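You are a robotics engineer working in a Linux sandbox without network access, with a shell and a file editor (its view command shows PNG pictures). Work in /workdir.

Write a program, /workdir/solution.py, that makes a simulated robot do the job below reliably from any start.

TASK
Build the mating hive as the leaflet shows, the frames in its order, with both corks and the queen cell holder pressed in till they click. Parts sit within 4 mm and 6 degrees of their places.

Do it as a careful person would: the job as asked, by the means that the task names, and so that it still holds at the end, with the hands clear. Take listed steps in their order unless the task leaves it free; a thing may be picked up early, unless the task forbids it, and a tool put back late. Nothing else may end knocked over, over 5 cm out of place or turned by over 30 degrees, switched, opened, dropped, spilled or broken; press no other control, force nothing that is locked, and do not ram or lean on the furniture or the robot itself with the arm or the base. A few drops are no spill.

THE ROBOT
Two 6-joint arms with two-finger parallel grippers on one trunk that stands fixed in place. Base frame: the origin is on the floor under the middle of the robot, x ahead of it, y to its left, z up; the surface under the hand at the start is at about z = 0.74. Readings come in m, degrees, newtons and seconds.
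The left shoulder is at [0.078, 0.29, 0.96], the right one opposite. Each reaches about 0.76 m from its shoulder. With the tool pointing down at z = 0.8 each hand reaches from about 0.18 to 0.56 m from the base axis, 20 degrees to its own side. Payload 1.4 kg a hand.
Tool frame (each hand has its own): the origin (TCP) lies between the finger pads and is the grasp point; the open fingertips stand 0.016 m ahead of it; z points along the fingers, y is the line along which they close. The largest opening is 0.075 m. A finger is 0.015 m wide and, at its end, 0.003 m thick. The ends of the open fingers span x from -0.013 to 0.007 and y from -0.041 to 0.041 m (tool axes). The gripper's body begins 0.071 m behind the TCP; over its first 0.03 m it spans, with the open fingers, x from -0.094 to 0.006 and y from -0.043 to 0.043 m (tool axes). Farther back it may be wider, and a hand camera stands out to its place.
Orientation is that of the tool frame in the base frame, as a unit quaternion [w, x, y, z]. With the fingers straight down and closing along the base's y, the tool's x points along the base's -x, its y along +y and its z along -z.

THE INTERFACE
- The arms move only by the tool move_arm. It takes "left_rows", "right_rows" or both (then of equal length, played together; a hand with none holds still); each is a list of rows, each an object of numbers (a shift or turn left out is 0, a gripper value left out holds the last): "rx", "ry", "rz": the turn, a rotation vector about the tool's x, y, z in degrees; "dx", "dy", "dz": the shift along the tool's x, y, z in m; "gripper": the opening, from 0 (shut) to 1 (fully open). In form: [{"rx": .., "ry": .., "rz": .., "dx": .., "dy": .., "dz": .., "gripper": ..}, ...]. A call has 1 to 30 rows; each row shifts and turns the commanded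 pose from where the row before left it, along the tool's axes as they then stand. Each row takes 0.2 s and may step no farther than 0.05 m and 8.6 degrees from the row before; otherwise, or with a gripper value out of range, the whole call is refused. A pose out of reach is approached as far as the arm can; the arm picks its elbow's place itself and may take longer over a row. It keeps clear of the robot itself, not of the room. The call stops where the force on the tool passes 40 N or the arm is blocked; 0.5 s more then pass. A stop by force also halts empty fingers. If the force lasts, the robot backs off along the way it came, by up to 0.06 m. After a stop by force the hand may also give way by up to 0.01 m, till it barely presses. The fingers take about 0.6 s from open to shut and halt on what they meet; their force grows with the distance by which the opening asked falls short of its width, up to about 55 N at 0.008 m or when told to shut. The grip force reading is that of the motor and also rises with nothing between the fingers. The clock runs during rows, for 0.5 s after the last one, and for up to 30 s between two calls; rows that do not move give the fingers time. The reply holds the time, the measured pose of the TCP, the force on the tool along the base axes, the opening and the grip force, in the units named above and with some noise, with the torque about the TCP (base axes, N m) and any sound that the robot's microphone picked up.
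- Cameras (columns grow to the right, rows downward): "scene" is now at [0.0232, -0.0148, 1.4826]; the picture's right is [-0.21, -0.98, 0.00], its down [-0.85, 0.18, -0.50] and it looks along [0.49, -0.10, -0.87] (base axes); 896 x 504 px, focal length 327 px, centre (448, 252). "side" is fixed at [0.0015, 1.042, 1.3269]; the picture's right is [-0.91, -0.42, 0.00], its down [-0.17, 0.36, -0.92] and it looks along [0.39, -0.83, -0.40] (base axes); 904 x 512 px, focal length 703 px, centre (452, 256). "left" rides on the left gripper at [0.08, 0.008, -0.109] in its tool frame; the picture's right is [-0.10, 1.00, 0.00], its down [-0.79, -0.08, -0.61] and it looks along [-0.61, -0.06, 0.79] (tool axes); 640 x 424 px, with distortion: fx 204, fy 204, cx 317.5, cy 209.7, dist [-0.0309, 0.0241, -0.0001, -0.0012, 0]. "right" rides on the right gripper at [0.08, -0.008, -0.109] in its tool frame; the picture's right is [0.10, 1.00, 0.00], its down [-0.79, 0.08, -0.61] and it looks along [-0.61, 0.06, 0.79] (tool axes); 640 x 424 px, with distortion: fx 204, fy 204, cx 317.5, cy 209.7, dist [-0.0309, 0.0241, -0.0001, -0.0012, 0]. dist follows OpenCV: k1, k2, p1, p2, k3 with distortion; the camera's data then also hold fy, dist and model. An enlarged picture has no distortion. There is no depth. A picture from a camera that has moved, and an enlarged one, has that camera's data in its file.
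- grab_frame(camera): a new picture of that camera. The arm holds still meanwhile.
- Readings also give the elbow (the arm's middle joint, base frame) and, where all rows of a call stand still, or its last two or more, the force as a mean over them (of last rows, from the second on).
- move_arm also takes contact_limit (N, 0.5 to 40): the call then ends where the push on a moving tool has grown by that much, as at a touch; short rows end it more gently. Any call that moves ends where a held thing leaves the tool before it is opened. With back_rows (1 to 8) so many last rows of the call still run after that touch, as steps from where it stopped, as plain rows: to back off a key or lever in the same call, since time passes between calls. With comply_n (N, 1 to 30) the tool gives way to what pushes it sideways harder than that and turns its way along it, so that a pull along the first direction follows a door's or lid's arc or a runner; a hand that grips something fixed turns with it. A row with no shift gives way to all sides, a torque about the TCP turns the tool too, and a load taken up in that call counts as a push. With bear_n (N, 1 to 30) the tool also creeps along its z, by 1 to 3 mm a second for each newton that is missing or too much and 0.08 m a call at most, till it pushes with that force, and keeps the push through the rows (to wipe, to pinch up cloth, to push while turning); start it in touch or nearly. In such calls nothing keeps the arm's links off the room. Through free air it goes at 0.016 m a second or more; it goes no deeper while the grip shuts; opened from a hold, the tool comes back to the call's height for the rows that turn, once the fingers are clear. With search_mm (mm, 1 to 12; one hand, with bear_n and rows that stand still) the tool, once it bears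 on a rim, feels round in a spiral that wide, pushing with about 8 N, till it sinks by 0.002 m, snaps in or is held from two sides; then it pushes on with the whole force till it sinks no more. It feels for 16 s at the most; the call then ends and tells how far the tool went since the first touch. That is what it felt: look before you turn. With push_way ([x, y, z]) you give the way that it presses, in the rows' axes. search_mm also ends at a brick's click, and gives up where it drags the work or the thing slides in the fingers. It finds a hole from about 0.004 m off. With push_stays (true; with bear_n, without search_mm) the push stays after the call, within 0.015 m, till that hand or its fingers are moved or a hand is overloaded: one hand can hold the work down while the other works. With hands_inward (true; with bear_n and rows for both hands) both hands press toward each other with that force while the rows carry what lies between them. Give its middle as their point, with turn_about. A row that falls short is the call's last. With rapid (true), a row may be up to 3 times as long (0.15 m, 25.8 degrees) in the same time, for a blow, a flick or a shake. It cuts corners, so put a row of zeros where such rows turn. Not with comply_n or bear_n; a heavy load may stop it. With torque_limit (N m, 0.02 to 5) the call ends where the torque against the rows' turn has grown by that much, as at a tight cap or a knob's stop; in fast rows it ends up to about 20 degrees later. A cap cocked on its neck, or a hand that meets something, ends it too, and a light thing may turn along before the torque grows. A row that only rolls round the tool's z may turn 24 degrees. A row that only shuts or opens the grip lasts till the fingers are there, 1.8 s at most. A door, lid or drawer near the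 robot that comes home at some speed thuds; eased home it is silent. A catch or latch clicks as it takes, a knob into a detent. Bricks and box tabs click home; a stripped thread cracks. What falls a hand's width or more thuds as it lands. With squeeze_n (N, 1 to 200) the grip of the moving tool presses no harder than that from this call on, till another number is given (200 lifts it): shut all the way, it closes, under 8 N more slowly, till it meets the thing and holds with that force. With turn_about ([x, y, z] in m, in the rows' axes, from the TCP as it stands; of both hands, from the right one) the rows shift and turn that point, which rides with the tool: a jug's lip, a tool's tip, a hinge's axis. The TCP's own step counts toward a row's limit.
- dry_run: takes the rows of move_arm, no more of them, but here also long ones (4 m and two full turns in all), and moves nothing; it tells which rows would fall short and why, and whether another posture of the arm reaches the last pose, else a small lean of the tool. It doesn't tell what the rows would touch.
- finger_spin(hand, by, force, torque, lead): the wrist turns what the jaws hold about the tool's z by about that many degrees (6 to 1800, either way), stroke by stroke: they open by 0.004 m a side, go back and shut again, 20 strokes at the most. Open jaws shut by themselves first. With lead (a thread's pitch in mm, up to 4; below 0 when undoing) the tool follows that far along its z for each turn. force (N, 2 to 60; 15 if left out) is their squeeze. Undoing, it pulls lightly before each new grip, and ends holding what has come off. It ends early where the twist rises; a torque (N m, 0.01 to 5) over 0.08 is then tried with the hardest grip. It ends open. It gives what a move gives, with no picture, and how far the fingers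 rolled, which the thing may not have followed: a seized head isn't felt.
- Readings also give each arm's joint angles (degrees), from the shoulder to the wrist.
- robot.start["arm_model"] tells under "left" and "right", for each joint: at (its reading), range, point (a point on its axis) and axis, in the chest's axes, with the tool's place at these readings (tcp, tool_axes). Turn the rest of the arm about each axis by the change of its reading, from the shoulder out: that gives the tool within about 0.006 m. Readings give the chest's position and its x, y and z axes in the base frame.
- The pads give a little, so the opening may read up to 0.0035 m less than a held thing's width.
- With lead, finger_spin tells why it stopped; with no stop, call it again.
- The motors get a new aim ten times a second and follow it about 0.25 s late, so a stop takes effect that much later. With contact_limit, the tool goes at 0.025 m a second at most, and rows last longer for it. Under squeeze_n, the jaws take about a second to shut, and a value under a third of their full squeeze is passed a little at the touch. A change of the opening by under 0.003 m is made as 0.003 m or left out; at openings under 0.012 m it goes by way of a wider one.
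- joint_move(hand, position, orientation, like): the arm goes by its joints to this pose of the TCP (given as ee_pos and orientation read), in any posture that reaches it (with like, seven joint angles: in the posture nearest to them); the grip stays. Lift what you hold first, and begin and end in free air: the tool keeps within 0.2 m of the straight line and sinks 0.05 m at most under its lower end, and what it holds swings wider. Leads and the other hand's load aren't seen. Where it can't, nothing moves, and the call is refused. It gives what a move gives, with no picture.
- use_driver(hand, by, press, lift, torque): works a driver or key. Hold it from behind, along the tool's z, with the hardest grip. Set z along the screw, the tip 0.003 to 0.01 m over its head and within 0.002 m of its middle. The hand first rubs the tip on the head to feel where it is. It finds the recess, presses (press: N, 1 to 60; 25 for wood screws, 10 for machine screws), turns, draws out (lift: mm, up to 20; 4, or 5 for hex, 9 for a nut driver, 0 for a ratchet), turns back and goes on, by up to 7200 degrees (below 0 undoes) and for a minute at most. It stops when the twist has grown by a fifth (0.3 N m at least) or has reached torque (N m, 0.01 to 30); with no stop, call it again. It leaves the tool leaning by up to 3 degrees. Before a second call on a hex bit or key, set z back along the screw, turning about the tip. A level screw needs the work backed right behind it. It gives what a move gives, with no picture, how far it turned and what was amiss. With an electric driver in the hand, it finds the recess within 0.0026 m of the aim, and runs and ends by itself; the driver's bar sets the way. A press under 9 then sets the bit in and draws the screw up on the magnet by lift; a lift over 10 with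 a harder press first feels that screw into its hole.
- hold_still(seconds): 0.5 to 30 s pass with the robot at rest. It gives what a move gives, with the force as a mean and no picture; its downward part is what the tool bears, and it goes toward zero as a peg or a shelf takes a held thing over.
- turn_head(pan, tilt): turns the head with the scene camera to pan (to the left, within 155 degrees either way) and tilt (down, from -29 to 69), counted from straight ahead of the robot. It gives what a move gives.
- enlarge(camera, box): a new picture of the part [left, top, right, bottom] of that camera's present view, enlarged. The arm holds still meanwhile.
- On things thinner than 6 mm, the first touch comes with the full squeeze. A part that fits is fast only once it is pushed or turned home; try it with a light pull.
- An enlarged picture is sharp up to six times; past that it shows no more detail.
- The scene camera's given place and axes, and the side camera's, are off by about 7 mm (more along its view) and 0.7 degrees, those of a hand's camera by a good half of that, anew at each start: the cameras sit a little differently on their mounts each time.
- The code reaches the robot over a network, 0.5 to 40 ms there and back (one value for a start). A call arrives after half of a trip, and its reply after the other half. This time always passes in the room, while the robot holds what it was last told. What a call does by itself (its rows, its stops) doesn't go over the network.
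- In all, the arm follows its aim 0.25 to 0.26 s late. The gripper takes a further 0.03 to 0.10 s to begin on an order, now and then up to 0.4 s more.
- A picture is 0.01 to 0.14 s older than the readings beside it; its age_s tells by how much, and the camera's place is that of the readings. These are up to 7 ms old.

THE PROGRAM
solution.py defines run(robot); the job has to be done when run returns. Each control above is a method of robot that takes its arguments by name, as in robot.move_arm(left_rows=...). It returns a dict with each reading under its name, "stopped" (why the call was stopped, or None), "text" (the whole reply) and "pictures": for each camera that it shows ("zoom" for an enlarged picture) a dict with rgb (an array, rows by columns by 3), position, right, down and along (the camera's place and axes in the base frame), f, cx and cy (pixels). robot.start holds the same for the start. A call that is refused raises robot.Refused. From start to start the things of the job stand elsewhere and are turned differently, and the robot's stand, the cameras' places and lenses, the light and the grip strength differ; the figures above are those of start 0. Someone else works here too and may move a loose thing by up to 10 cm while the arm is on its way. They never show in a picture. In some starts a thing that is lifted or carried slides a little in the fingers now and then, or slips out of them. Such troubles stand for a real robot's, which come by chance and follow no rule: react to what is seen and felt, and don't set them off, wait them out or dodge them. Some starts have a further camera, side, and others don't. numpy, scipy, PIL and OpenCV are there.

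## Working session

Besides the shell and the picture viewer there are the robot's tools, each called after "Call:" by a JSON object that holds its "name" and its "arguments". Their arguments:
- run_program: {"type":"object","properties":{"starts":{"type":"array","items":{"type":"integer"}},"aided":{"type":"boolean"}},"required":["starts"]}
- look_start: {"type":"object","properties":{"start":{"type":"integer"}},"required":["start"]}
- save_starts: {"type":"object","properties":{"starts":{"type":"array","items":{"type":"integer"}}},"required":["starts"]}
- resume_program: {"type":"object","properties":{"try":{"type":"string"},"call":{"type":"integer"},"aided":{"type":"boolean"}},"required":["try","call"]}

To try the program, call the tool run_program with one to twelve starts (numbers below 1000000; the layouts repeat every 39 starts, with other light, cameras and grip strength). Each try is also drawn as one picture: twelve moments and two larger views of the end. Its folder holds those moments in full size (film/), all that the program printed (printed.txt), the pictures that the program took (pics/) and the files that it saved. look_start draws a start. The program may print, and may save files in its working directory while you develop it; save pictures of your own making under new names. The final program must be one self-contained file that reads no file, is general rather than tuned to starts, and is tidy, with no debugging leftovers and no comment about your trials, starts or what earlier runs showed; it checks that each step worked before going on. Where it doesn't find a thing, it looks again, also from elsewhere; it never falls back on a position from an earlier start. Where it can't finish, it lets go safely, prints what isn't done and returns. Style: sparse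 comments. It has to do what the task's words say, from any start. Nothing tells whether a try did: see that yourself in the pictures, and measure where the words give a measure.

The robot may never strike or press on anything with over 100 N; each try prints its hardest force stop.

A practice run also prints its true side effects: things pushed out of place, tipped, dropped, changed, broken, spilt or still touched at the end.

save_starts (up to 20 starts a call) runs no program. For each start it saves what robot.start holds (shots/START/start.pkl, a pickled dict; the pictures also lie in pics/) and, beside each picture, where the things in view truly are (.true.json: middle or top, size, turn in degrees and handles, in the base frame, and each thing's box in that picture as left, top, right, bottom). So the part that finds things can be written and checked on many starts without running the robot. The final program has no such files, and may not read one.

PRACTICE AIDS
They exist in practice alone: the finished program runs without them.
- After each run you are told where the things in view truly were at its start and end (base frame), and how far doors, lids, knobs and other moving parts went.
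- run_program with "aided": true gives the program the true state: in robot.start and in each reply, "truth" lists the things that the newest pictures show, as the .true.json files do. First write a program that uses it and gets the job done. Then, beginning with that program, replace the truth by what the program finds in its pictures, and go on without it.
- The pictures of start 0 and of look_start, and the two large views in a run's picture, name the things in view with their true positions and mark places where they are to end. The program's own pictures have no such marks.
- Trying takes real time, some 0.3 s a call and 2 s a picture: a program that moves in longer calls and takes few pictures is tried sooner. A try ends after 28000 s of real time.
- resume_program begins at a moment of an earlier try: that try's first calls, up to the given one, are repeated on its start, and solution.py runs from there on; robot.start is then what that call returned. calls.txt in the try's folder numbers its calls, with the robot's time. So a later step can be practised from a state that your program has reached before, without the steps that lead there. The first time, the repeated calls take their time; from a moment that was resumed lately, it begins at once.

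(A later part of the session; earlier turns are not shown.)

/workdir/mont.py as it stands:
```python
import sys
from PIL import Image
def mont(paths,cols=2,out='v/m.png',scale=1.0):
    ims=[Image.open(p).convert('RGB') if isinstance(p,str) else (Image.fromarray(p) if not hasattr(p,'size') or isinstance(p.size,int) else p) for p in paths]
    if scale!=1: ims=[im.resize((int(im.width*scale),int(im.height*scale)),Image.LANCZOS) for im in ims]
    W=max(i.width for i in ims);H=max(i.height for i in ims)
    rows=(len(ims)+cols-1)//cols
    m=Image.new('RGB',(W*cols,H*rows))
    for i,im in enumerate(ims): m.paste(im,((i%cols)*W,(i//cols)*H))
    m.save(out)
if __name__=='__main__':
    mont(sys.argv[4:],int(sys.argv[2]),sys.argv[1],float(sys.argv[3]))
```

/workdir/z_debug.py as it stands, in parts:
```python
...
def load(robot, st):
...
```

```bash
cd /workdir; cat src/f_world.py src/g_hand.py
```

```text
# ---------------------------------------------------------------- the job and the things on the table

FRAME_ORDER = ['feeder', 'honey frame', 'dark frame', 'dark frame', 'dark frame', 'honey frame', 'wax frame', 'dummy']
BAR_PAINT = {'feeder': 'green', 'honey frame': 'yellow', 'dark frame': 'red', 'wax frame': 'white', 'dummy': 'blue'}
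ENTRANCE, VENT, CROWN = at(125, 0, 24) @ turn(Z, 90), at(-125, 0, 24) @ turn(Z, -90), at(0, 0, 116)

# The leaflet's steps: each part and its place in the hive, whose x points to the landing board.
STEPS = ([('side wall', at(0, 57, 24)), ('side wall', at(0, -57, 24)), ('vent wall', VENT), ('entrance wall', ENTRANCE),
          ('vent slide', VENT @ at(0, -7.2, 0)), ('entrance slide', ENTRANCE @ at(0, -7.2, 0))]
         + [(name, at(28 * k - 98, 0, 36) @ turn(Z, 90)) for k, name in enumerate(FRAME_ORDER)]
         + [('crown board', CROWN), ('cork', CROWN @ at(-84, 0, 0.2)), ('cork', CROWN @ at(84, 0, 0.2)),
            ('holder', CROWN @ at(0, 0, 6)), ('roof', at(0, 0, 104))])

# How far above its place a part is clear of what guides it (mm), and the turns that leave it the same.
DEPTH = {'side wall': 104, 'vent wall': 104, 'entrance wall': 104, 'vent slide': 36, 'entrance slide': 36, 'crown board': 12,
         'cork': 6, 'holder': 23, 'roof': 24, **dict.fromkeys(BAR_PAINT, 80)}
GATE = {'holder': 6, **dict.fromkeys(BAR_PAINT, 12)}
PARENT = {'vent slide': 'vent wall', 'entrance slide': 'entrance wall', 'cork': 'crown board', 'holder': 'crown board'}
TURNS = {'side wall': 2, 'crown board': 2, 'roof': 2, 'cork': 12, 'holder': 12, **dict.fromkeys(BAR_PAINT, 2)}


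def alike(name, T):
    n = TURNS.get(name, 1)
    return [T @ turn(Z, 360 * k / n) for k in range(n)]


def way_in(name):
    return [Z * (DEPTH[name] + 8) * s * MM for s in ((0.5, 1) if DEPTH[name] > 30 else (1,))]


def way_out(thing):
    lift = 84 if thing.base and thing.base.name == 'rack' else 30
    return way_in(thing.name) if thing.base and thing.base.name == 'hive' else [Z * lift * MM]


RACK_SLOTS = [at(0, 36 * k - 126, 12) for k in range(8)]
STAND_SLOTS = [('side wall', at(0, 50, 8)), ('side wall', at(0, 98, 8)), ('entrance wall', at(62, 0, 8)), ('vent wall', at(-62, 0, 8))]
ANY_FRAME = frame_shape('any', [block(102, 15, (68, 80), 'any'), block(88, 14, (0, 68), 'comb')])
PLATFORM = Thing('platform', Shape([block((-150, 172), 950, (810, 832), 'black')]), np.eye(4))
WALL = Shape([block((0, 1000), (-300, 0), (1690, 1700), 'black')])

FLAT = [Y, -Y]
SLIDE_RESTS = [(0, 1, .4), (0, 1, -.1), -Y, X, -X, (.8, .6, .2), (-.8, .6, .2)]
RESTS = {'entrance slide': SLIDE_RESTS, 'vent slide': SLIDE_RESTS, 'holder': [(1, 0, .2), -Z], 'cork': [Z, -Z, X]}


def rests(name, fallen=False):
    """The ways in which a thing may lie on the table."""
    ups = RESTS.get(name, [Z])
    if fallen and name not in RESTS and name not in ('crown board', 'roof'):
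        ups = [Z] + FLAT
    if name == 'cork' and not fallen:
        ups = [Z]
    return [[Thing(name, SHAPES[name], lying(SHAPES[name], up))] for up in ups]


def filled(name, content):
    return [[Thing(name, SHAPES[name], np.eye(4))] + [Thing(n, SHAPES.get(n, ANY_FRAME), T) for n, T in content]]


def upright(T, z=None):
    return pose((T[0, 3], T[1, 3], T[2, 3] if z is None else z), turn(Z, yaw_of(T)))


class World:
    """What is known of the things on the table."""

    def __init__(self):
        self.things = []
        self.level, self.table = np.eye(4), np.zeros((0, 2))

    def __getitem__(self, name):
        return next((t for t in self.things if t.name == name), None)

    def known(self, but=()):
        return [t for t in self.things if t.T is not None and t not in but]

    def room(self, but=()):
        edge = min([-0.7] + [carry(t.T, t.shape.corners)[:, 1].min() for t in self.known()]) - 0.02
        return Room(self.known(but) + [PLATFORM] + [Thing('wall', WALL, pose(Y * edge))])

    def top(self):
        """The sides of the part of the table that things have been seen to stand on."""
        self.table = np.vstack([self.table] + [carry(t.T, t.shape.corners)[:, :2] for t in self.known() if t.centre[2] < 0.82 and t.sure])
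        hull = ConvexHull(self.table)
        self.table = self.table[hull.vertices]
        return hull.equations

    def family(self, thing):
        base = thing.base or thing
        return [base] + [t for t in self.known() if t.base is base]

    def add(self, things):
        for t in things[1:]:
            t.base = things[0]
        self.things += things

    def survey(self, view):
        """Finds the big things in a picture of the whole table and levels the camera by them."""
        colours = Colours(view, [PLATFORM])
        facing = lambda x: np.sin(x[:, 2]) < -0.85
        for groups, allowed, least in ((rests('roof'), anywhere, 0.6), (rests('crown board'), anywhere, 0.6), (rests('hive'), anywhere, 0.6),
                                       (filled('stand', STAND_SLOTS), anywhere, 0.65), (rests('leaflet'), facing, 0.3),
                                       (filled('rack', [('', T) for T in RACK_SLOTS]), anywhere, 0.5)):
            if self[groups[0][0].name] is None:
                merit, things = find(colours, groups, self.known() + [PLATFORM], allowed, good=max(least + 0.25, 0.75))
                if merit > least:
                    self.add(self.read_rack(colours, things[0]) if things[0].name == 'rack' else things)
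            colours.cover(self.known())
        bases = [t for t in self.known() if t.base is None]
        for base in bases:
            eye = view.T[:3, 3]
            foot = eye + (base.T[:3, 3] - eye) * (TABLE_Z - eye[2]) / (base.T[2, 3] - eye[2])
            self.move(base, pose(foot, upright(base.T)))
        for wide, slack in ((True, 3), (False, 3), (False, 2)):
            unknowns = [Unknown([view], view.T[:3, 3], leeway((0, 0, 7), (0.5, 0.5, 0)))]
            unknowns += [Unknown(self.family(b), b.centre, leeway((slack, slack, 0), (0, 0, 0.5))) for b in bases]
            fit([view], [t for t in self.known() if t.name != 'leaflet'], [PLATFORM], unknowns, 120, wide)
        self.level = inv(view.told) @ view.T
        for thing in self.known():
            if thing.base is not None:
                fit([view], [thing], self.known([thing]), [Unknown([thing], thing.centre, leeway((2, 1.5, 0), (0, 0, 1), thing.T))], 200)

    def move(self, base, T):
        M = T @ inv(base.T)
        for t in self.family(base):
            t.T = M @ t.T

    @staticmethod
    def read_rack(colours, rack):
        things = [rack]
        for slot in RACK_SLOTS:
            T = rack.T @ slot
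            bar = colours.index(carry(T, [(x * MM, 0, 0.08) for x in range(-56, 57, 2)]))
            like = {name: np.percentile(colours.like(PAINTS.index(paint)).ravel()[bar], 85) for name, paint in BAR_PAINT.items()}
            name = max(like, key=like.get)
            if like[name] > 0.3:
                things.append(Thing(name, SHAPES[name], T))
        return things

    def missing(self):
        names = [name for name, _ in STEPS] + ['tray']
        for t in self.known():
            if t.name in names:
                names.remove(t.name)
        return sorted(names, key=lambda n: ('slide' not in n, n != 'tray', n == 'cork'))

    def search(self, view, hiders=(), fallen=False):
        """Looks in a picture for the loose parts that aren't known yet."""
        hiders = [PLATFORM] + list(hiders)
        colours = Colours(view, self.known() + hiders)
        for name in self.missing():
            lean = 10 if 'slide' in name else 4 if name == 'holder' or fallen else 0.5
            merit, things = find(colours, rests(name, fallen), self.known() + hiders, lean=lean)
            if merit > 0.45:
                things[0].sure = merit > 0.72
                self.add(things)
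                colours.cover(things)


# ---------------------------------------------------------------- the gripper and the room that it moves in

def blade(rings, s):
    """A finger, from rings of (z, x of its back, thickness)."""
    return Shape([Solid([(x, s * (y + 0.25), z) for z, back, thick in pair for x in (back, 6) for y in (0, thick)], 'black')
                  for pair in zip(rings, rings[1:])])


FINGER_FACE = {s: blade(((15.6, -5.7, 2.45), (0, -19.6, 5.3), (-11.5, -26.1, 7.4), (-30, -38.7, 15.2), (-50, -60, 23.5)), s) for s in BOTH}
FINGER = {s: blade(((16, -6, 2.6), (-11.5, -33, 7.6), (-28, -51, 15), (-48, -93, 24), (-71, -95, 28)), s) for s in BOTH}
PALM = Shape([block((-95, 7), 90, (-101, -68), 'black'), peg(-44, 0, ((60, -166), (60, -101)), 'black')])
LENS = Shape([block((-15, 60), 24, (-136, -118), 'black'), block((60, 96), 44, (-142, -104), 'black')])


def gripper(T, width, fingers=FINGER):
    return [Thing('finger', fingers[s], T @ pose(Y * s * width / 2)) for s in BOTH] + [Thing('palm', PALM, T)]


def dots(shape, least, growth):
    """Points on a shape's surface, the farther from the origin the sparser, and their spacing."""
    rng = np.random.default_rng(0)
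    pts = [shape.corners, shape.pts]
    for s in shape.hard:
        inner = np.sum(s.corners[rng.integers(len(s.corners), size=(3000, 3))] * rng.dirichlet(np.ones(3), 3000)[..., None], 1)
        pts.append(inner[s.depth(inner) > -1e-4])
    pts = np.vstack(pts)
    pace = least * MM + growth * np.linalg.norm(pts, axis=1)
    free, keep = np.ones(len(pts), bool), []
    while free.any():
        keep.append(free.argmax())
        free &= np.linalg.norm(pts - pts[keep[-1]], axis=1) > pace[keep[-1]]
    return pts[keep], pace[keep]


class Hull:
    """Points on the gripper, which follow its opening."""

    def __init__(self, least, growth):
        finger, rest = dots(FINGER[1], least, growth), dots(Shape(PALM.hard + LENS.hard), least, growth)
        self.pts = np.vstack([finger[0], finger[0] * (1, -1, 1), rest[0]])
        self.size = np.concatenate([finger[1], finger[1], rest[1]])
        self.side = np.repeat([0.5, -0.5, 0], [len(finger[0]), len(finger[0]), len(rest[0])])

    def at(self, T, width):
        T = np.asarray(T)
        local = self.pts + (np.broadcast_to(width, len(T))[:, None] * self.side)[..., None] * Y
        return local @ T[:, :3, :3].transpose(0, 2, 1) + T[:, None, :3, 3]


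FINE, COARSE = Hull(4, 0.14), Hull(7, 0.26)


def placed(Ts, pts):
    return pts @ Ts[:, :3, :3].transpose(0, 2, 1) + Ts[:, None, :3, 3]


def limbs(p):
    """Middles of balls of 5 cm radius round the arm's links, from the foot to the wrist."""
    steps = [(1, 2, s) for s in np.linspace(0, 1, 6)] + [(2, 3, s) for s in np.linspace(0.2, 1, 5)] + [(3, 4, 0.9)]
    return np.stack([p[:, 0] - 0.05 * Z] + [p[:, a] * (1 - s) + p[:, b] * s for a, b, s in steps], 1)


def balls(chain, q, width, load=np.zeros((0, 3))):
    """The whole arm and its load as balls: middles (n by k by 3) and radii."""
    T, points = chain.forward(q)
    return np.hstack([limbs(points), COARSE.at(T, width), placed(T, load)]), np.r_[np.full(13, 0.05), 0.45 * COARSE.size, np.full(len(load), 0.004)]


def apart(a, ra, b, rb):
    """The least gap between two sets of balls, for each of n cases."""
    a, b = a.astype(np.float32), b.astype(np.float32)
    square = np.sum(a * a, -1)[..., None] + np.sum(b * b, -1)[..., None, :] - 2 * a @ np.swapaxes(b, -1, -2)
    return (np.sqrt(np.maximum(square, 0)) - np.add.outer(ra, rb).astype(np.float32)).min((-1, -2))


MAST = np.array([(-0.01, 0, z) for z in np.arange(0.85, 1.5, 0.05)]), np.full(13, 0.05)


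class Room:
    """The height of what stands on the table, also grown by some margins, in a grid of millimetres."""

    LOW, CELLS = np.array([0.1, -0.95]), np.array([850, 1550])
    MARGINS = (1, 4, 10, 22, 46)
    GRADES = ((0, 1), (1, 2), (2, 2), (3, 3))

    def __init__(self, things):
        height = np.full(self.CELLS, 0, np.uint16)
        for thing in things:
            for solid in thing.shape.hard:
                corners = carry(thing.T, solid.corners)
                (a, b), (c, d) = self.cell(corners.min(0)), self.cell(corners.max(0)) + 1
                n = solid.planes[:, :3] @ thing.T[:3, :3].T
                x, y = (np.arange(a, c) * MM + self.LOW[0])[:, None], np.arange(b, d) * MM + self.LOW[1]
                top, bottom = np.full((c - a, d - b), corners[:, 2].max()), np.full((c - a, d - b), -1.0)
                for (nx, ny, nz), e in zip(n, solid.planes[:, 3] - n @ thing.T[:3, 3]):
                    z = -(nx * x + ny * y + e) / (nz if abs(nz) > 1e-6 else 1e-6)
                    top, bottom = (np.minimum(top, z), bottom) if nz > -1e-6 else (top, np.maximum(bottom, z))
                height[a:c, b:d] = np.maximum(height[a:c, b:d], np.where(top >= bottom, (top - TABLE_Z).clip(0) * 1e4, 0))
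        self.maps = np.array([cv2.dilate(height, np.ones((2 * round(0.85 * r) + 1,) * 2)) + 10 * r for r in self.MARGINS])

    def cell(self, p):
        return ((p[..., :2] - self.LOW) / MM + 0.5).astype(np.int32).clip(0, self.CELLS - 1)

    def over(self, pts, margin):
        """Whether all points of each set are clear, by the margin with that index."""
        c = self.cell(pts)
        return np.all((pts[..., 2] - TABLE_Z) * 1e4 > self.maps[margin, c[..., 0], c[..., 1]], -1)

    def bare(self, pts):
        c = self.cell(pts)
        return np.all(self.maps[2, c[..., 0], c[..., 1]] == 10 * self.MARGINS[2], -1)

    def clear(self, chain, q, width, grade, load=None):
        """Whether the arm, and points that it carries, are clear of the things and the robot at joint angles q."""
        T, points = chain.forward(q)
        arm = limbs(points)
        grades = np.array(self.GRADES)[np.broadcast_to(grade, len(T))]
        good = self.over(FINE.at(T, width), grades[:, (FINE.pts[:, 2] < -0.008).astype(int)]) & self.over(arm[:, 5:], 4)
        if load is not None:
            good &= self.over(placed(T, load), grades[:, :1])
        i = np.flatnonzero(good)
        hull = COARSE.at(T[i], np.broadcast_to(width, len(T))[i])
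        if load is not None:
            hull = np.hstack([hull, placed(T[i], load)])
        size = np.full(hull.shape[1], 0.012)
        good[i] = ((apart(hull, size, arm[i, :8], np.full(8, 0.05)) > 0) & (apart(hull, size, *MAST) > 0.01)
                   & (apart(arm[i, 4:], np.full(9, 0.05), *MAST) > 0))
        return good
```

```bash
cd /workdir; cat src/h_plan.py z_debug.py build.py
```

```text
# ---------------------------------------------------------------- grips and plans

def round_spots(z, width):
    return [((0, 0, z), (np.cos(a), np.sin(a), 0), width, 8, 0) for a in np.arange(6) * np.pi / 6]


def frame_spots(body):
    return ([((x, 0, z), Y, body, 4.5, abs(x) / 60 + (z - 74) / 6) for x in range(-42, 43, 14) for z in (74, 77.5)]
            + [((56 * s, 0, 74), axis, width, 4.5, 2.5) for s in BOTH for axis, width in ((Y, 10), (Z, 12))])


def end_spots(*across):
    return ([((x, 0, 82), Y, 10, 7, abs(x) / 40) for x in (-32, -16, 0, 16, 32)]
            + [((37 * s, 0, z), Y, 10, 7, 1) for s in BOTH for z in (12, 50)] + [((0, -11.5, z), X, 48, 5, 2) for z in (18, 30)]
            + [((x * s, 0, z), X, width, 7, 2) for s in BOTH for x, z, width in across])


SLIDE_SPOTS = ([((0, -11, 54), X, 13.8, 6, 0), ((0, -11, 54), Z, 16, 6, 0.3), ((0, 0, 31), Z, 62, 5, 1.5)]
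               + [((0, 0, z), X, 36, 7, 0.8) for z in (12, 26, 40, 54)]
               + [((x, 0, z), Y, 3, 7, 0.3) for x, z in ((0, 9), (9, 12), (-9, 12), (10, 30), (-10, 30))])

# Where a part can be pinched: the point, the line of closing, the width, the room left beside each finger and a cost.
SPOTS = {
    'side wall': ([((28 * k, 0, 83), Y, 10, 7, abs(k) * 0.5) for k in range(-3, 4)]
                  + [((28 * k, 0, z), X, 16.8, 3.2, 1.5 + abs(k) * 0.4 + (z - 86) / 6) for k in range(-3, 4) for z in (86, 88.5)]
                  + [((103 * s, 0, 50), Y, 10, 7, 2) for s in BOTH] + [((x, 0, 11), Y, 10, 7, 1) for x in (-50, 0, 50)]),
    'entrance wall': end_spots((30.25, 4, 34.5)), 'vent wall': end_spots((29.25, 27, 36.5)),
    'entrance slide': SLIDE_SPOTS, 'vent slide': SLIDE_SPOTS, 'feeder': frame_spots(20),
    **dict.fromkeys(('honey frame', 'dark frame', 'wax frame', 'dummy'), frame_spots(15)),
    'crown board': [((42 * s, 0, 22), (np.cos(a), np.sin(a), 0), 18, 8, 2 * np.sin(a) ** 2) for s in BOTH for a in np.arange(6) * np.pi / 6],
    'cork': round_spots(14, 24) + [((0, 0, 10.4), Z, 20.8, 8, 1)], 'holder': round_spots(8.5, 21.6),
    'roof': [((x, 0, 62), Y, 20, 9, abs(x) / 30) for x in range(-60, 61, 20)],
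}
WEIGHT = {'side wall': 1.0, 'entrance wall': 0.5, 'vent wall': 0.5, 'crown board': 0.9, 'roof': 2.0, **dict.fromkeys(BAR_PAINT, 0.4)}
SMALL = ('entrance slide', 'vent slide', 'cork', 'holder')
STAND_OFF = 35


class Holds:
    """Ways to hold a part: tool poses in its frame, the widths, the openings that clear it, and costs."""

    def __init__(self, G, width, opening, cost):
        self.G, self.width, self.opening, self.cost = np.asarray(G), np.asarray(width), np.asarray(opening), np.asarray(cost, float)

    def __len__(self):
        return len(self.cost)

    def __getitem__(self, i):
        return Holds(self.G[i], self.width[i], self.opening[i], self.cost[i])

    def plus(self, cost):
        """Those that stay possible with an added cost, the cheapest first."""
        total = self.cost + cost
        return Holds(self.G, self.width, self.opening, total)[np.argsort(total)[:np.isfinite(total).sum()]]


@functools.cache
def grips(name):
    shape, rows = SHAPES[name], []
    for point, axis, width, room, cost in SPOTS[name]:
        first = tool_pose(np.array(point) * MM, -Z if axis[2] == 0 else Y, np.array(axis))
        manners = [(4, room, 0), (8.5, room, 0.4), (12, room, 0.7)] + [(13.5, 3.5, 2)] * (name in SMALL)
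        for flip, angle, (depth, room, fine) in itertools.product((0, 180), range(0, 360, 15), manners):
            rows.append((first @ turn(Y, angle) @ turn(Z, flip) @ at(0, 0, -depth), width * MM, (width + 2 * room) * MM, cost + fine))
    holds = Holds(*zip(*rows))
    pts = np.hstack([FINE.at(holds.G, holds.width + 3 * MM), FINE.at(holds.G, holds.opening), FINE.at(holds.G @ at(0, 0, -15), holds.opening)])
    near = np.all((pts > shape.low - MM) & (pts < shape.high + MM), -1)
    hit = np.zeros(near.shape, bool)
    hit[near] = np.min([s.depth(pts[near]) for s in shape.hard], 0) < 0.9 * MM
    return holds[~hit.any(1)]


@functools.cache
def outline(name):
    return dots(SHAPES[name], 12, 0)[0]


@functools.cache
def stations():
    """Poses in mid air at which a part may pass from hand to hand."""
    rng = np.random.default_rng(0)
    n = 3000
    S = np.tile(np.eye(4), (n, 1, 1))
    lean = Rotation.from_rotvec(rng.standard_normal((n, 3)) * rng.choice([0.15, 0.5, 2], (n, 1)))
    S[:, :3, :3] = (lean * Rotation.from_rotvec(np.outer(rng.uniform(0, 2 * np.pi, n), Z))).as_matrix()
    S[:, :3, 3] = rng.uniform((0.28, -0.12, 0.92), (0.48, 0.12, 1.08), (n, 3))
    return S


class Plan:
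    """The next thing to do with a part: the hold to take on it, and then where to bring it."""

    def __init__(self, cost=np.inf, chain=None, hold=None, kind=None, S=None, taker=None, take=None):
        self.cost, self.chain, self.hold, self.kind, self.S, self.taker, self.take = cost, chain, hold, kind, S, taker, take


def cheapest(plans):
    return min(plans, key=lambda p: p.cost, default=Plan())


def some_of(holds):
    """For each arm, a mixed choice of its better holds."""
    return [(c, h[np.argsort(h.cost + np.random.default_rng(0).uniform(0, 2, len(h)))[:40]]) for c, h in holds.items()]


class Planner:
    """Finds a way to bring a part to one of its places, directly, from hand to hand or by way of the table."""

    def __init__(self, chains, room, name, places, way_in, top):
        self.chains, self.room, self.name, self.places, self.way_in, self.top = chains, room, name, np.array(places), way_in, top

    def strain(self, chain, holds, S, way):
        """The joints along a way and at the stand-off, and the cost of reach and weight, for pairs of holds and poses."""
        T = S @ holds.G
        Ts = np.stack([T, T @ at(0, 0, -STAND_OFF / 2), T @ at(0, 0, -STAND_OFF)] + [pose(d) @ T for d in way], 1)
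        q, room = chain.solve(Ts)
        q, room = q.reshape(len(T), -1, 6), room.reshape(len(T), -1).min(1)
        lever = (S[:, :3, :3] @ (SHAPES[self.name].centre - holds.G[:, :3, 3])[..., None])[..., 0]
        twist = np.abs(np.sum(np.cross(lever, Z) * T[:, :3, 1], 1)) * WEIGHT.get(self.name, 0)
        cost = 0.25 * (16 - room).clip(0) ** 2 / 12 + twist / 0.03 + 1.2 * (1 + T[:, 2, 2])
        return q, np.where((room > 3) & (np.abs(q - q[:, :1]).max((1, 2)) < 60), cost, np.inf)

    def rate(self, chain, holds, poses, way):
        """The cost of each hold (rows) on the part at each pose (columns)."""
        i, j = np.indices((len(holds), len(poses))).reshape(2, -1)
        if not len(i):
            return np.zeros((len(holds), len(poses)))
        q, cost = self.strain(chain, holds[i], poses[j], way)
        for grade, fine in ((0, np.inf), (1, 1.0)):
            left = np.flatnonzero(np.isfinite(cost))
            for k in range(q.shape[1]):
                good = self.room.clear(chain, q[left, k], (holds.opening if k < 3 else holds.width)[i[left]], grade)
                cost[left[~good]] += fine
                left = left[good]
        return cost.reshape(len(holds), -1)

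    def direct(self, chain, holds):
        cost = holds.cost[:, None] + self.rate(chain, holds, self.places, self.way_in)
        if not len(holds):
            return Plan()
        i, j = np.unravel_index(cost.argmin(), cost.shape)
        return Plan(cost[i, j], chain, holds[i], 'place', self.places[j])

    def hand_over(self, giver, gives, taker, takes, enough=5):
        marks = np.array([(0, 0, 5), (-44, 0, -100), (-44, 0, -140), (75, 0, -120), (-45, 0, -50)]) * MM, np.array([7, 48, 34, 24, 26]) * MM
        i, j = np.nonzero(apart(placed(gives.G, marks[0])[:, None], marks[1], placed(takes.G, marks[0])[None], marks[1]) > 0)
        plans = []
        for k in np.argsort(gives.cost[i] + takes.cost[j])[:1500]:
            give, take = gives[i[k]], takes[j[k]]
            for hull, share in ((COARSE, 0.15), (FINE, 0.3)):
                a, b = [hull.at([h.G, h.G @ at(0, 0, -22)], h.opening).reshape(-1, 3) for h in (give, take)]
                spare = apart(a, np.tile(share * hull.size, 2), b, np.tile(share * hull.size, 2)) / MM
                if spare < 2:
                    break
            else:
                plans.append(self.meet(giver, give, taker, take))
                plans[-1].cost += max(0, 10 - spare) / 4
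                if sum(np.isfinite(p.cost) for p in plans) >= enough or len(plans) > 10 * enough:
                    break
        return cheapest(plans)

    def meet(self, giver, give, taker, take):
        S = stations() @ pose(-SHAPES[self.name].centre)
        qs, cost = [], 4 + give.cost + take.cost + (1 - S[:, 2, 2]) * WEIGHT.get(self.name, 0)
        for chain, hold in ((giver, give), (taker, take)):
            q, c = self.strain(chain, hold[None], S, ())
            qs.append(q)
            cost = cost + 0.5 * c
        k = np.argsort(cost)[:30]
        k = k[np.isfinite(cost[k])]
        for chain, hold, q in zip((giver, taker), (give, take), qs):
            k = k[self.room.clear(chain, q[k, 0], hold.opening, 3, carry(inv(hold.G), outline(self.name)))]
            k = k[self.room.clear(chain, q[k, 2], hold.opening, 3)]
        if len(k):
            (a, ra), (b, rb) = balls(giver, qs[0][k, 0], give.opening), balls(taker, qs[1][k, 0], take.opening)
            k = k[np.minimum(apart(a[:, :13], ra[:13], b, rb), apart(a, ra, b[:, :13], rb[:13])) > 0.03]
        return Plan(cost[k[0]], giver, give, 'hand over', S[k[0]], taker, take) if len(k) else Plan()

    def by_table(self, starts, ends, rest):
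        rng = np.random.default_rng(0)
        S = np.array([pose((*rng.uniform((0.23, -0.55), (0.55, 0.45)), TABLE_Z), turn(Z, rng.uniform(0, 360))) @ rest for _ in range(2500)])
        pts = placed(S, outline(self.name))
        S = S[self.room.bare(pts) & np.all(pts[..., :2] @ self.top[:, :2].T + self.top[:, 2] < 0, (1, 2))]
        S = S[np.argsort(np.abs(S[:, 1, 3]) + rng.uniform(0, 0.4, len(S)))[:150]]
        up = [0.03 * Z]
        after = np.min([(h.cost[:, None] + self.rate(c, h, S, up)).min(0, initial=np.inf) for c, h in some_of(ends)], 0)
        S, after = S[np.argsort(after)[:60]], np.sort(after)[:60]
        plans = []
        for chain, holds in some_of(starts):
            cost = 5 + 2 * ('wall' in self.name) + holds.cost[:, None] + self.rate(chain, holds, S, up) + after
            if cost.size:
                i, j = np.unravel_index(cost.argmin(), cost.shape)
                plans.append(Plan(cost[i, j], chain, holds[i], 'set down', S[j]))
        return cheapest(plans)

    def picks(self, T, way_out):
        every = grips(self.name)
        return {c: every.plus(self.rate(c, every, T[None], way_out)[:, 0]) for c in self.chains}

    def plan(self, starts):
        """The best plan that begins with one of these holds, listed by arm."""
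        best = cheapest(self.direct(c, h[:150]) for c, h in starts.items())
        least = min((h.cost[0] for h in starts.values() if len(h)), default=np.inf)
        if best.cost <= least + 5:
            return best
        every = grips(self.name)
        ends = {c: every.plus(self.rate(c, every, self.places, self.way_in).min(1)) for c in self.chains}
        other = dict(zip(self.chains, self.chains[::-1]))
        plans = [best]
        if 'slide' not in self.name:
            plans.append(self.by_table(starts, ends, rests(self.name)[0][0].T))
        if self.name not in ('crown board', 'roof', 'cork', 'holder'):
            plans += [self.hand_over(c, h, other[c], ends[other[c]]) for c, h in starts.items()]
        if not np.isfinite(cheapest(plans).cost):
            for c, holds in starts.items():
                plans += self.there_and_back(c, holds, other[c], every, ends[c])
        return cheapest(plans)

    def there_and_back(self, chain, holds, helper, every, ends):
        plans = []
        order = np.argsort(every.cost + np.random.default_rng(0).uniform(0, 1.5, len(every)))
        for k in order[:60 if len(holds) and len(ends) else 0]:
            first = self.hand_over(chain, holds[:40], helper, every[[k]], 1)
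            if np.isfinite(first.cost):
                first.cost += self.hand_over(helper, every[[k]], chain, ends[:60], 1).cost
                plans += [first] * int(np.isfinite(first.cost))
            if len(plans) > 3:
                break
        return plans


# ======== dev only
import pickle, time, os, sys, traceback
from PIL import Image
np.set_printoptions(precision=1, suppress=True, linewidth=200)
LOG = open('log.txt', 'w'); T00 = time.time()
class Spy:
    def __init__(s, robot): s.r = robot; s.n = 0; s.start = robot.start; s.Refused = robot.Refused; s.last = robot.start
    def __getattr__(s, k):
        def f(**kw):
            s.n += 1; r = getattr(s.r, k)(**kw)
            if 'clock' in r and k not in ('enlarge', 'grab_frame'): s.last = r
            if r.get('truth'): s.truth = r['truth']
            if r.get('stopped'): log('STOPPED', r['stopped'])
            t = r.get('text', '')
            for ln in t.split('\n'):
                if any(w in ln.lower() for w in ('sound', 'click', 'thud', 'heard', 'short', 'crack')): log('TEXT', ln[:200])
            return r
        return f
def log(*a): print('%4d' % SPY.n, *a, file=LOG, flush=True)
def draw(v, things, hiders=(), most=1500):
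    im = v.rgb.copy()
    e = Edges(v, things, hiders, 4, most)
    if len(e.uv):
        f, s = e.match(np.zeros(len(e.uv)), 2)
        for (u, w), ok in zip(np.round(e.uv).astype(int), (np.abs(f) < 1.6) & (s > 0.15)):
            im[w:w + 2, u:u + 2] = (0, 255, 255) if ok else (255, 0, 255)
    return im
def d6(A, B):
    D = inv(A) @ B
    return np.r_[D[:3, 3] * 1e3, np.degrees(rotvec(D))]
def w6(A, B): return np.r_[(B - A)[:3, 3] * 1e3, np.degrees(rotvec(B @ inv(A)))]
def wrap(cls, name, before=None, after=None):
    f = getattr(cls, name)
    def g(*a, **k):
        c = before(*a, **k) if before else None
        r = f(*a, **k)
        if after: after(c, r, *a, **k)
        return r
    setattr(cls, name, g)
def _pic(c, r, arm, *a, **k): arm.lastview = r
wrap(Arm, 'picture', after=_pic)
def _b(b, arm, pts, target=None, *a, **k): return arm.T, arm.G, target and target.T, time.process_time()
def _a(c, r, b, arm, pts, target=None, *a, **k):
    sh, held = r
    s = 'look %s f%d arm%s m%.2f' % (arm.hand[0], arm.lastview.f, w6(c[0], arm.T), merit_of(sh) if sh else -1)
    if target is not None: s += ' | %s %.2f/%d %s' % (target.name, *sh.get(target, (0, 0)), w6(c[2], target.T))
    if arm.load is not None: s += ' | held %.2f/%d %s' % (*held, d6(c[1], arm.G))
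    log(s, '%.1fs' % (time.process_time() - c[3]))
    Image.fromarray(draw(arm.lastview, [t for t in b.world.known() if t.name != 'leaflet'], gripper(arm.T, arm.width) + gripper(arm.other.T, arm.other.width))).save('o%04d.jpg' % SPY.n, quality=80)
wrap(Builder, 'look', _b, _a)
def _g(c, r, arm, T, *a, **k): log('  glide', arm.hand[0], 'err', w6(T, arm.T), 'F', arm.force)
wrap(Arm, 'glide', after=_g)
wrap(Arm, 'grip', after=lambda c, r, arm, *w: log('  grip', arm.hand[0], np.array(w) * 1e3, '->%.1f' % (arm.width * 1e3)))
wrap(Builder, 'go', lambda *a: time.process_time(), lambda c, r, b, arm, q: log('  go', arm.hand[0], q.round(0), 'qerr', arm.q - q, '%.1fs' % (time.process_time() - c)))
def _ab(c, r, part, place):
    log('  above %.1f' % r, d6(place, part.T))
_f = Builder.above
def _above(part, place): r = _f(part, place); _ab(None, r, part, place); return r
Builder.above = staticmethod(_above)
def _p(c, p, pl, starts):
    if np.isfinite(p.cost):
        G = p.hold.G; log('PLAN', pl.name, p.chain.hand, p.kind, '%.1f' % p.cost, carry(G, [0, 0, .008]) * 1e3, 'xyz'[np.abs(G[:3, 1]).argmax()], 'z', G[:3, 2], 'S', p.S[:3, 3] * 1e3, '%.1fs' % (time.process_time() - c))
    else: log('PLAN', pl.name, 'NONE', [len(h) for h in starts.values()])
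wrap(Planner, 'plan', lambda *a: time.process_time(), _p)
wrap(Builder, 'insert', after=lambda c, r, *a: log('INSERTED', r))
wrap(Arm, 'find_fingers', lambda arm: arm.eye, lambda c, r, arm: log('fingers', r, d6(c, arm.eye)))
def save(b, tag):
    w = b.world; idx = {id(t): i for i, t in enumerate(w.things)}
    st = dict(things=[{**{k: v for k, v in t.__dict__.items() if k not in ('shape', 'base')}, 'base': idx.get(id(t.base))} for t in w.things],
              world={k: v for k, v in w.__dict__.items() if k != 'things'},
              arms=[{k: a.__dict__[k] for k in ('error', 'doubt', 'eye', 'aim', 'q')} for a in b.arms], lens={h: {**b.robot.start['pictures'][h]} for h in HANDS}, n=SPY.n, tag=tag)
    pickle.dump(st, open('ck_%s.pkl' % tag, 'wb'))
def load(robot, st):
    robot.start = {**robot.start, 'pictures': st['lens']}
    b = Builder(robot); w = b.world
    for d in st['things']:
        t = Thing(d['name'], SHAPES[d['name']]); t.__dict__.update(d); w.things.append(t)
    for t in w.things: t.base = None if t.base is None else w.things[t.base]
    w.__dict__.update(st['world'])
    for a, d in zip(b.arms, st['arms']): a.__dict__.update(d); a.note(robot.start)
    return b
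def run(robot):
    global SPY
    SPY = robot = Spy(robot)
    try:
        if CKPT:
            st = pickle.loads(CKPT); SPY.n = st['n']; b = load(robot, st); first = int(st['tag'])
        else:
            b = Builder(robot); b.begin(); first = 0
        for k, (name, local) in enumerate(STEPS):
            if k < first or k > LAST or k in SKIP: continue
            save(b, '%02d' % k); log('STEP', k, name, 'real %.0fs clock %.0f' % (time.time() - T00, SPY.last['clock']))
            b.step(name, local)
        save(b, '%02d' % (LAST + 1)); log('END real %.0fs' % (time.time() - T00))
    except Exception as e:
        log(traceback.format_exc()); print('FAILED', repr(e)[:200])
"""build.py [final] | [last=N] [skip=a,b] [ck=path] [extra=file]"""
import sys,glob,zlib,base64
a=dict(x.split('=') if '=' in x else (x,1) for x in sys.argv[1:])
s=''.join(open(f).read() for f in sorted(glob.glob('src/[a-x]_*.py')))
if 'final' not in a:
    s+=open('z_debug.py').read()
    s+='\nLAST=%s\nSKIP=[%s]\n'%(a.get('last',99),a.get('skip',''))
    if 'ck' in a:
        import pickle
        st=pickle.load(open(a['ck'],'rb'))
        for h in st['lens']: st['lens'][h]['rgb']=st['lens'][h]['rgb']*0
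        print('resume at call',st['n'])
        s+='import zlib,base64\nCKPT=zlib.decompress(base64.b85decode(%r))\n'%base64.b85encode(zlib.compress(pickle.dumps(st)))
    else: s+='CKPT=None\n'
    if 'extra' in a: s+=open(a['extra']).read()
compile(s,'solution.py','exec')
open('solution.py','w').write(s)
```

View /workdir/runs/010_start3/film.png

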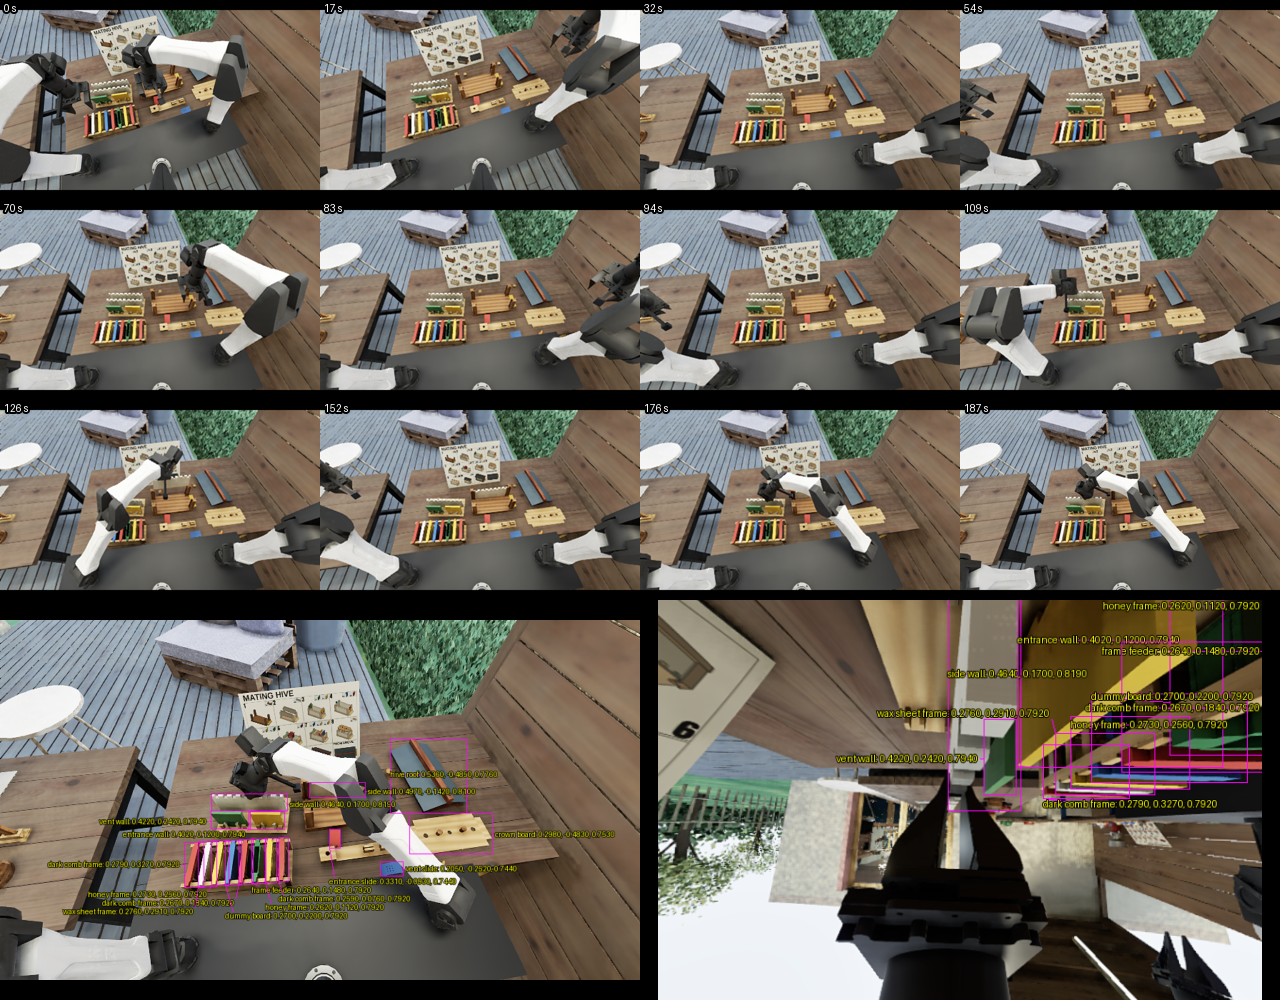

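```bash
cd /workdir; python3 mont.py v/m.png 3 0.62 runs/010_start3/o00{39,45,50,56,64,68,75,81,84}.jpg; python3 -c "
from PIL import Image; print(Image.open('runs/010_start3/o0039.jpg').size)"
```

```text
(640, 422)
```

View /workdir/v/m.png

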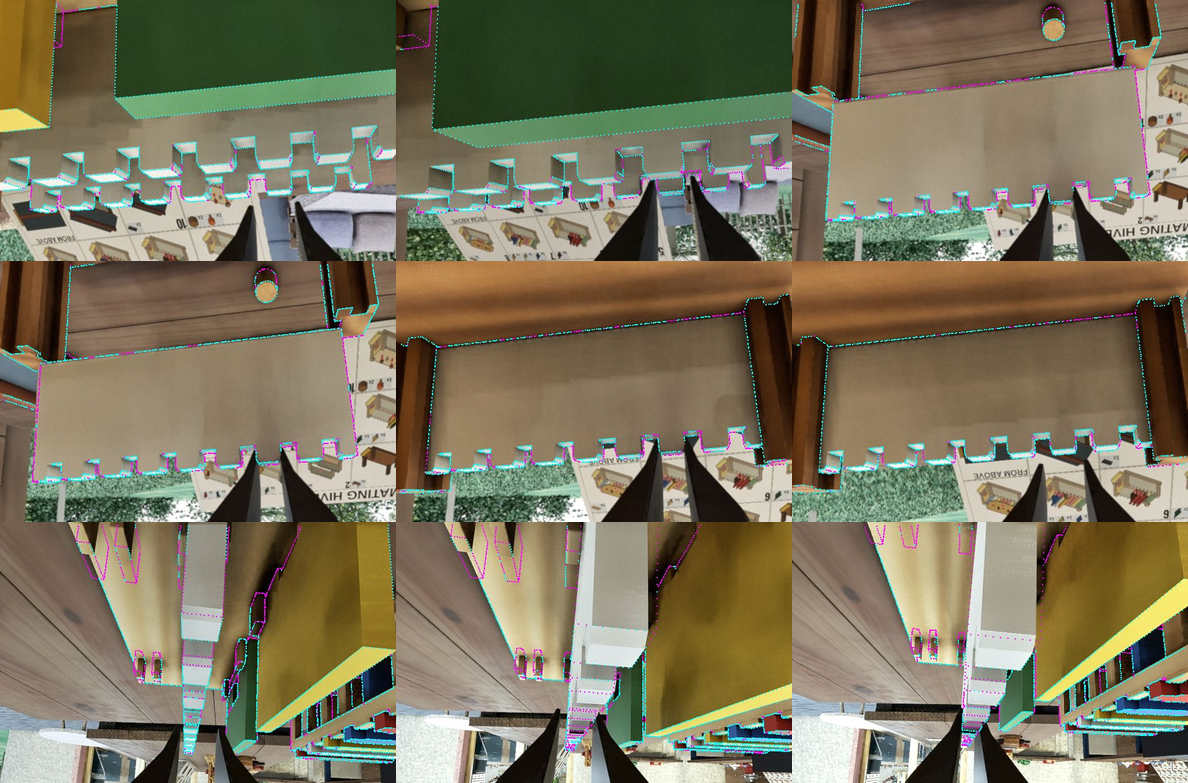

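```bash
cd /workdir; python3 mont.py v/m.png 2 1 runs/010_start3/o00{75,77,50,56}.jpg; python3 - <<'E'
import json
for t in json.load(open('shots/3/pics/000_scene.true.json')) if isinstance(json.load(open('shots/3/pics/000_scene.true.json')),list) else json.load(open('shots/3/pics/000_scene.true.json'))['things']:
    print({k:v for k,v in t.items() if k!='box'})
E
```

```text
{'name': 'side wall', 'centre': [0.465, 0.172, 0.794], 'size': [0.228, 0.01, 0.092], 'yaw': -99.0, 'tilt': 0, 'foot_top_z': [0.748, 0.84]}
{'name': 'side wall', 'centre': [0.513, 0.165, 0.794], 'size': [0.228, 0.01, 0.092], 'yaw': -99.0, 'tilt': 0, 'foot_top_z': [0.748, 0.84]}
{'name': 'entrance wall', 'centre': [0.402, 0.119, 0.794], 'size': [0.095, 0.017, 0.092], 'yaw': -99.0, 'tilt': 0, 'foot_top_z': [0.748, 0.84]}
{'name': 'entrance slide', 'centre': [0.331, -0.093, 0.744], 'size': [0.036, 0.02, 0.062], 'yaw': 82.0, 'tilt': 68, 'foot_top_z': [0.723, 0.765]}
{'name': 'vent wall', 'centre': [0.422, 0.242, 0.794], 'size': [0.095, 0.017, 0.092], 'yaw': -99.0, 'tilt': 0, 'foot_top_z': [0.748, 0.84]}
{'name': 'vent slide', 'centre': [0.205, -0.252, 0.744], 'size': [0.036, 0.02, 0.062], 'yaw': -3.0, 'tilt': 68, 'foot_top_z': [0.723, 0.765]}
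{'name': 'frame feeder', 'centre': [0.264, 0.148, 0.792], 'size': [0.02, 0.124, 0.08], 'yaw': -95.0, 'tilt': 0, 'foot_top_z': [0.752, 0.832]}
{'name': 'honey frame', 'centre': [0.273, 0.256, 0.792], 'size': [0.018, 0.124, 0.08], 'yaw': -95.0, 'tilt': 0, 'foot_top_z': [0.752, 0.832]}
{'name': 'dark comb frame', 'centre': [0.259, 0.076, 0.792], 'size': [0.018, 0.124, 0.08], 'yaw': -95.0, 'tilt': 0, 'foot_top_z': [0.752, 0.832]}
{'name': 'dark comb frame', 'centre': [0.279, 0.327, 0.792], 'size': [0.018, 0.124, 0.08], 'yaw': -95.0, 'tilt': 0, 'foot_top_z': [0.752, 0.832]}
{'name': 'dark comb frame', 'centre': [0.267, 0.184, 0.792], 'size': [0.018, 0.124, 0.08], 'yaw': -95.0, 'tilt': 0, 'foot_top_z': [0.752, 0.832]}
{'name': 'honey frame', 'centre': [0.262, 0.112, 0.792], 'size': [0.018, 0.124, 0.08], 'yaw': -95.0, 'tilt': 0, 'foot_top_z': [0.752, 0.832]}
{'name': 'wax sheet frame', 'centre': [0.276, 0.291, 0.792], 'size': [0.015, 0.124, 0.08], 'yaw': -95.0, 'tilt': 0, 'foot_top_z': [0.752, 0.832]}
{'name': 'dummy board', 'centre': [0.27, 0.22, 0.792], 'size': [0.015, 0.124, 0.08], 'yaw': -95.0, 'tilt': 0, 'foot_top_z': [0.752, 0.832]}
{'name': 'crown board', 'centre': [0.298, -0.483, 0.753], 'size': [0.26, 0.124, 0.027], 'yaw': -90.0, 'tilt': 0, 'foot_top_z': [0.74, 0.767]}
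{'name': 'hive roof', 'centre': [0.536, -0.485, 0.776], 'size': [0.298, 0.166, 0.072], 'yaw': -174.0, 'tilt': 0, 'foot_top_z': [0.74, 0.812]}
```

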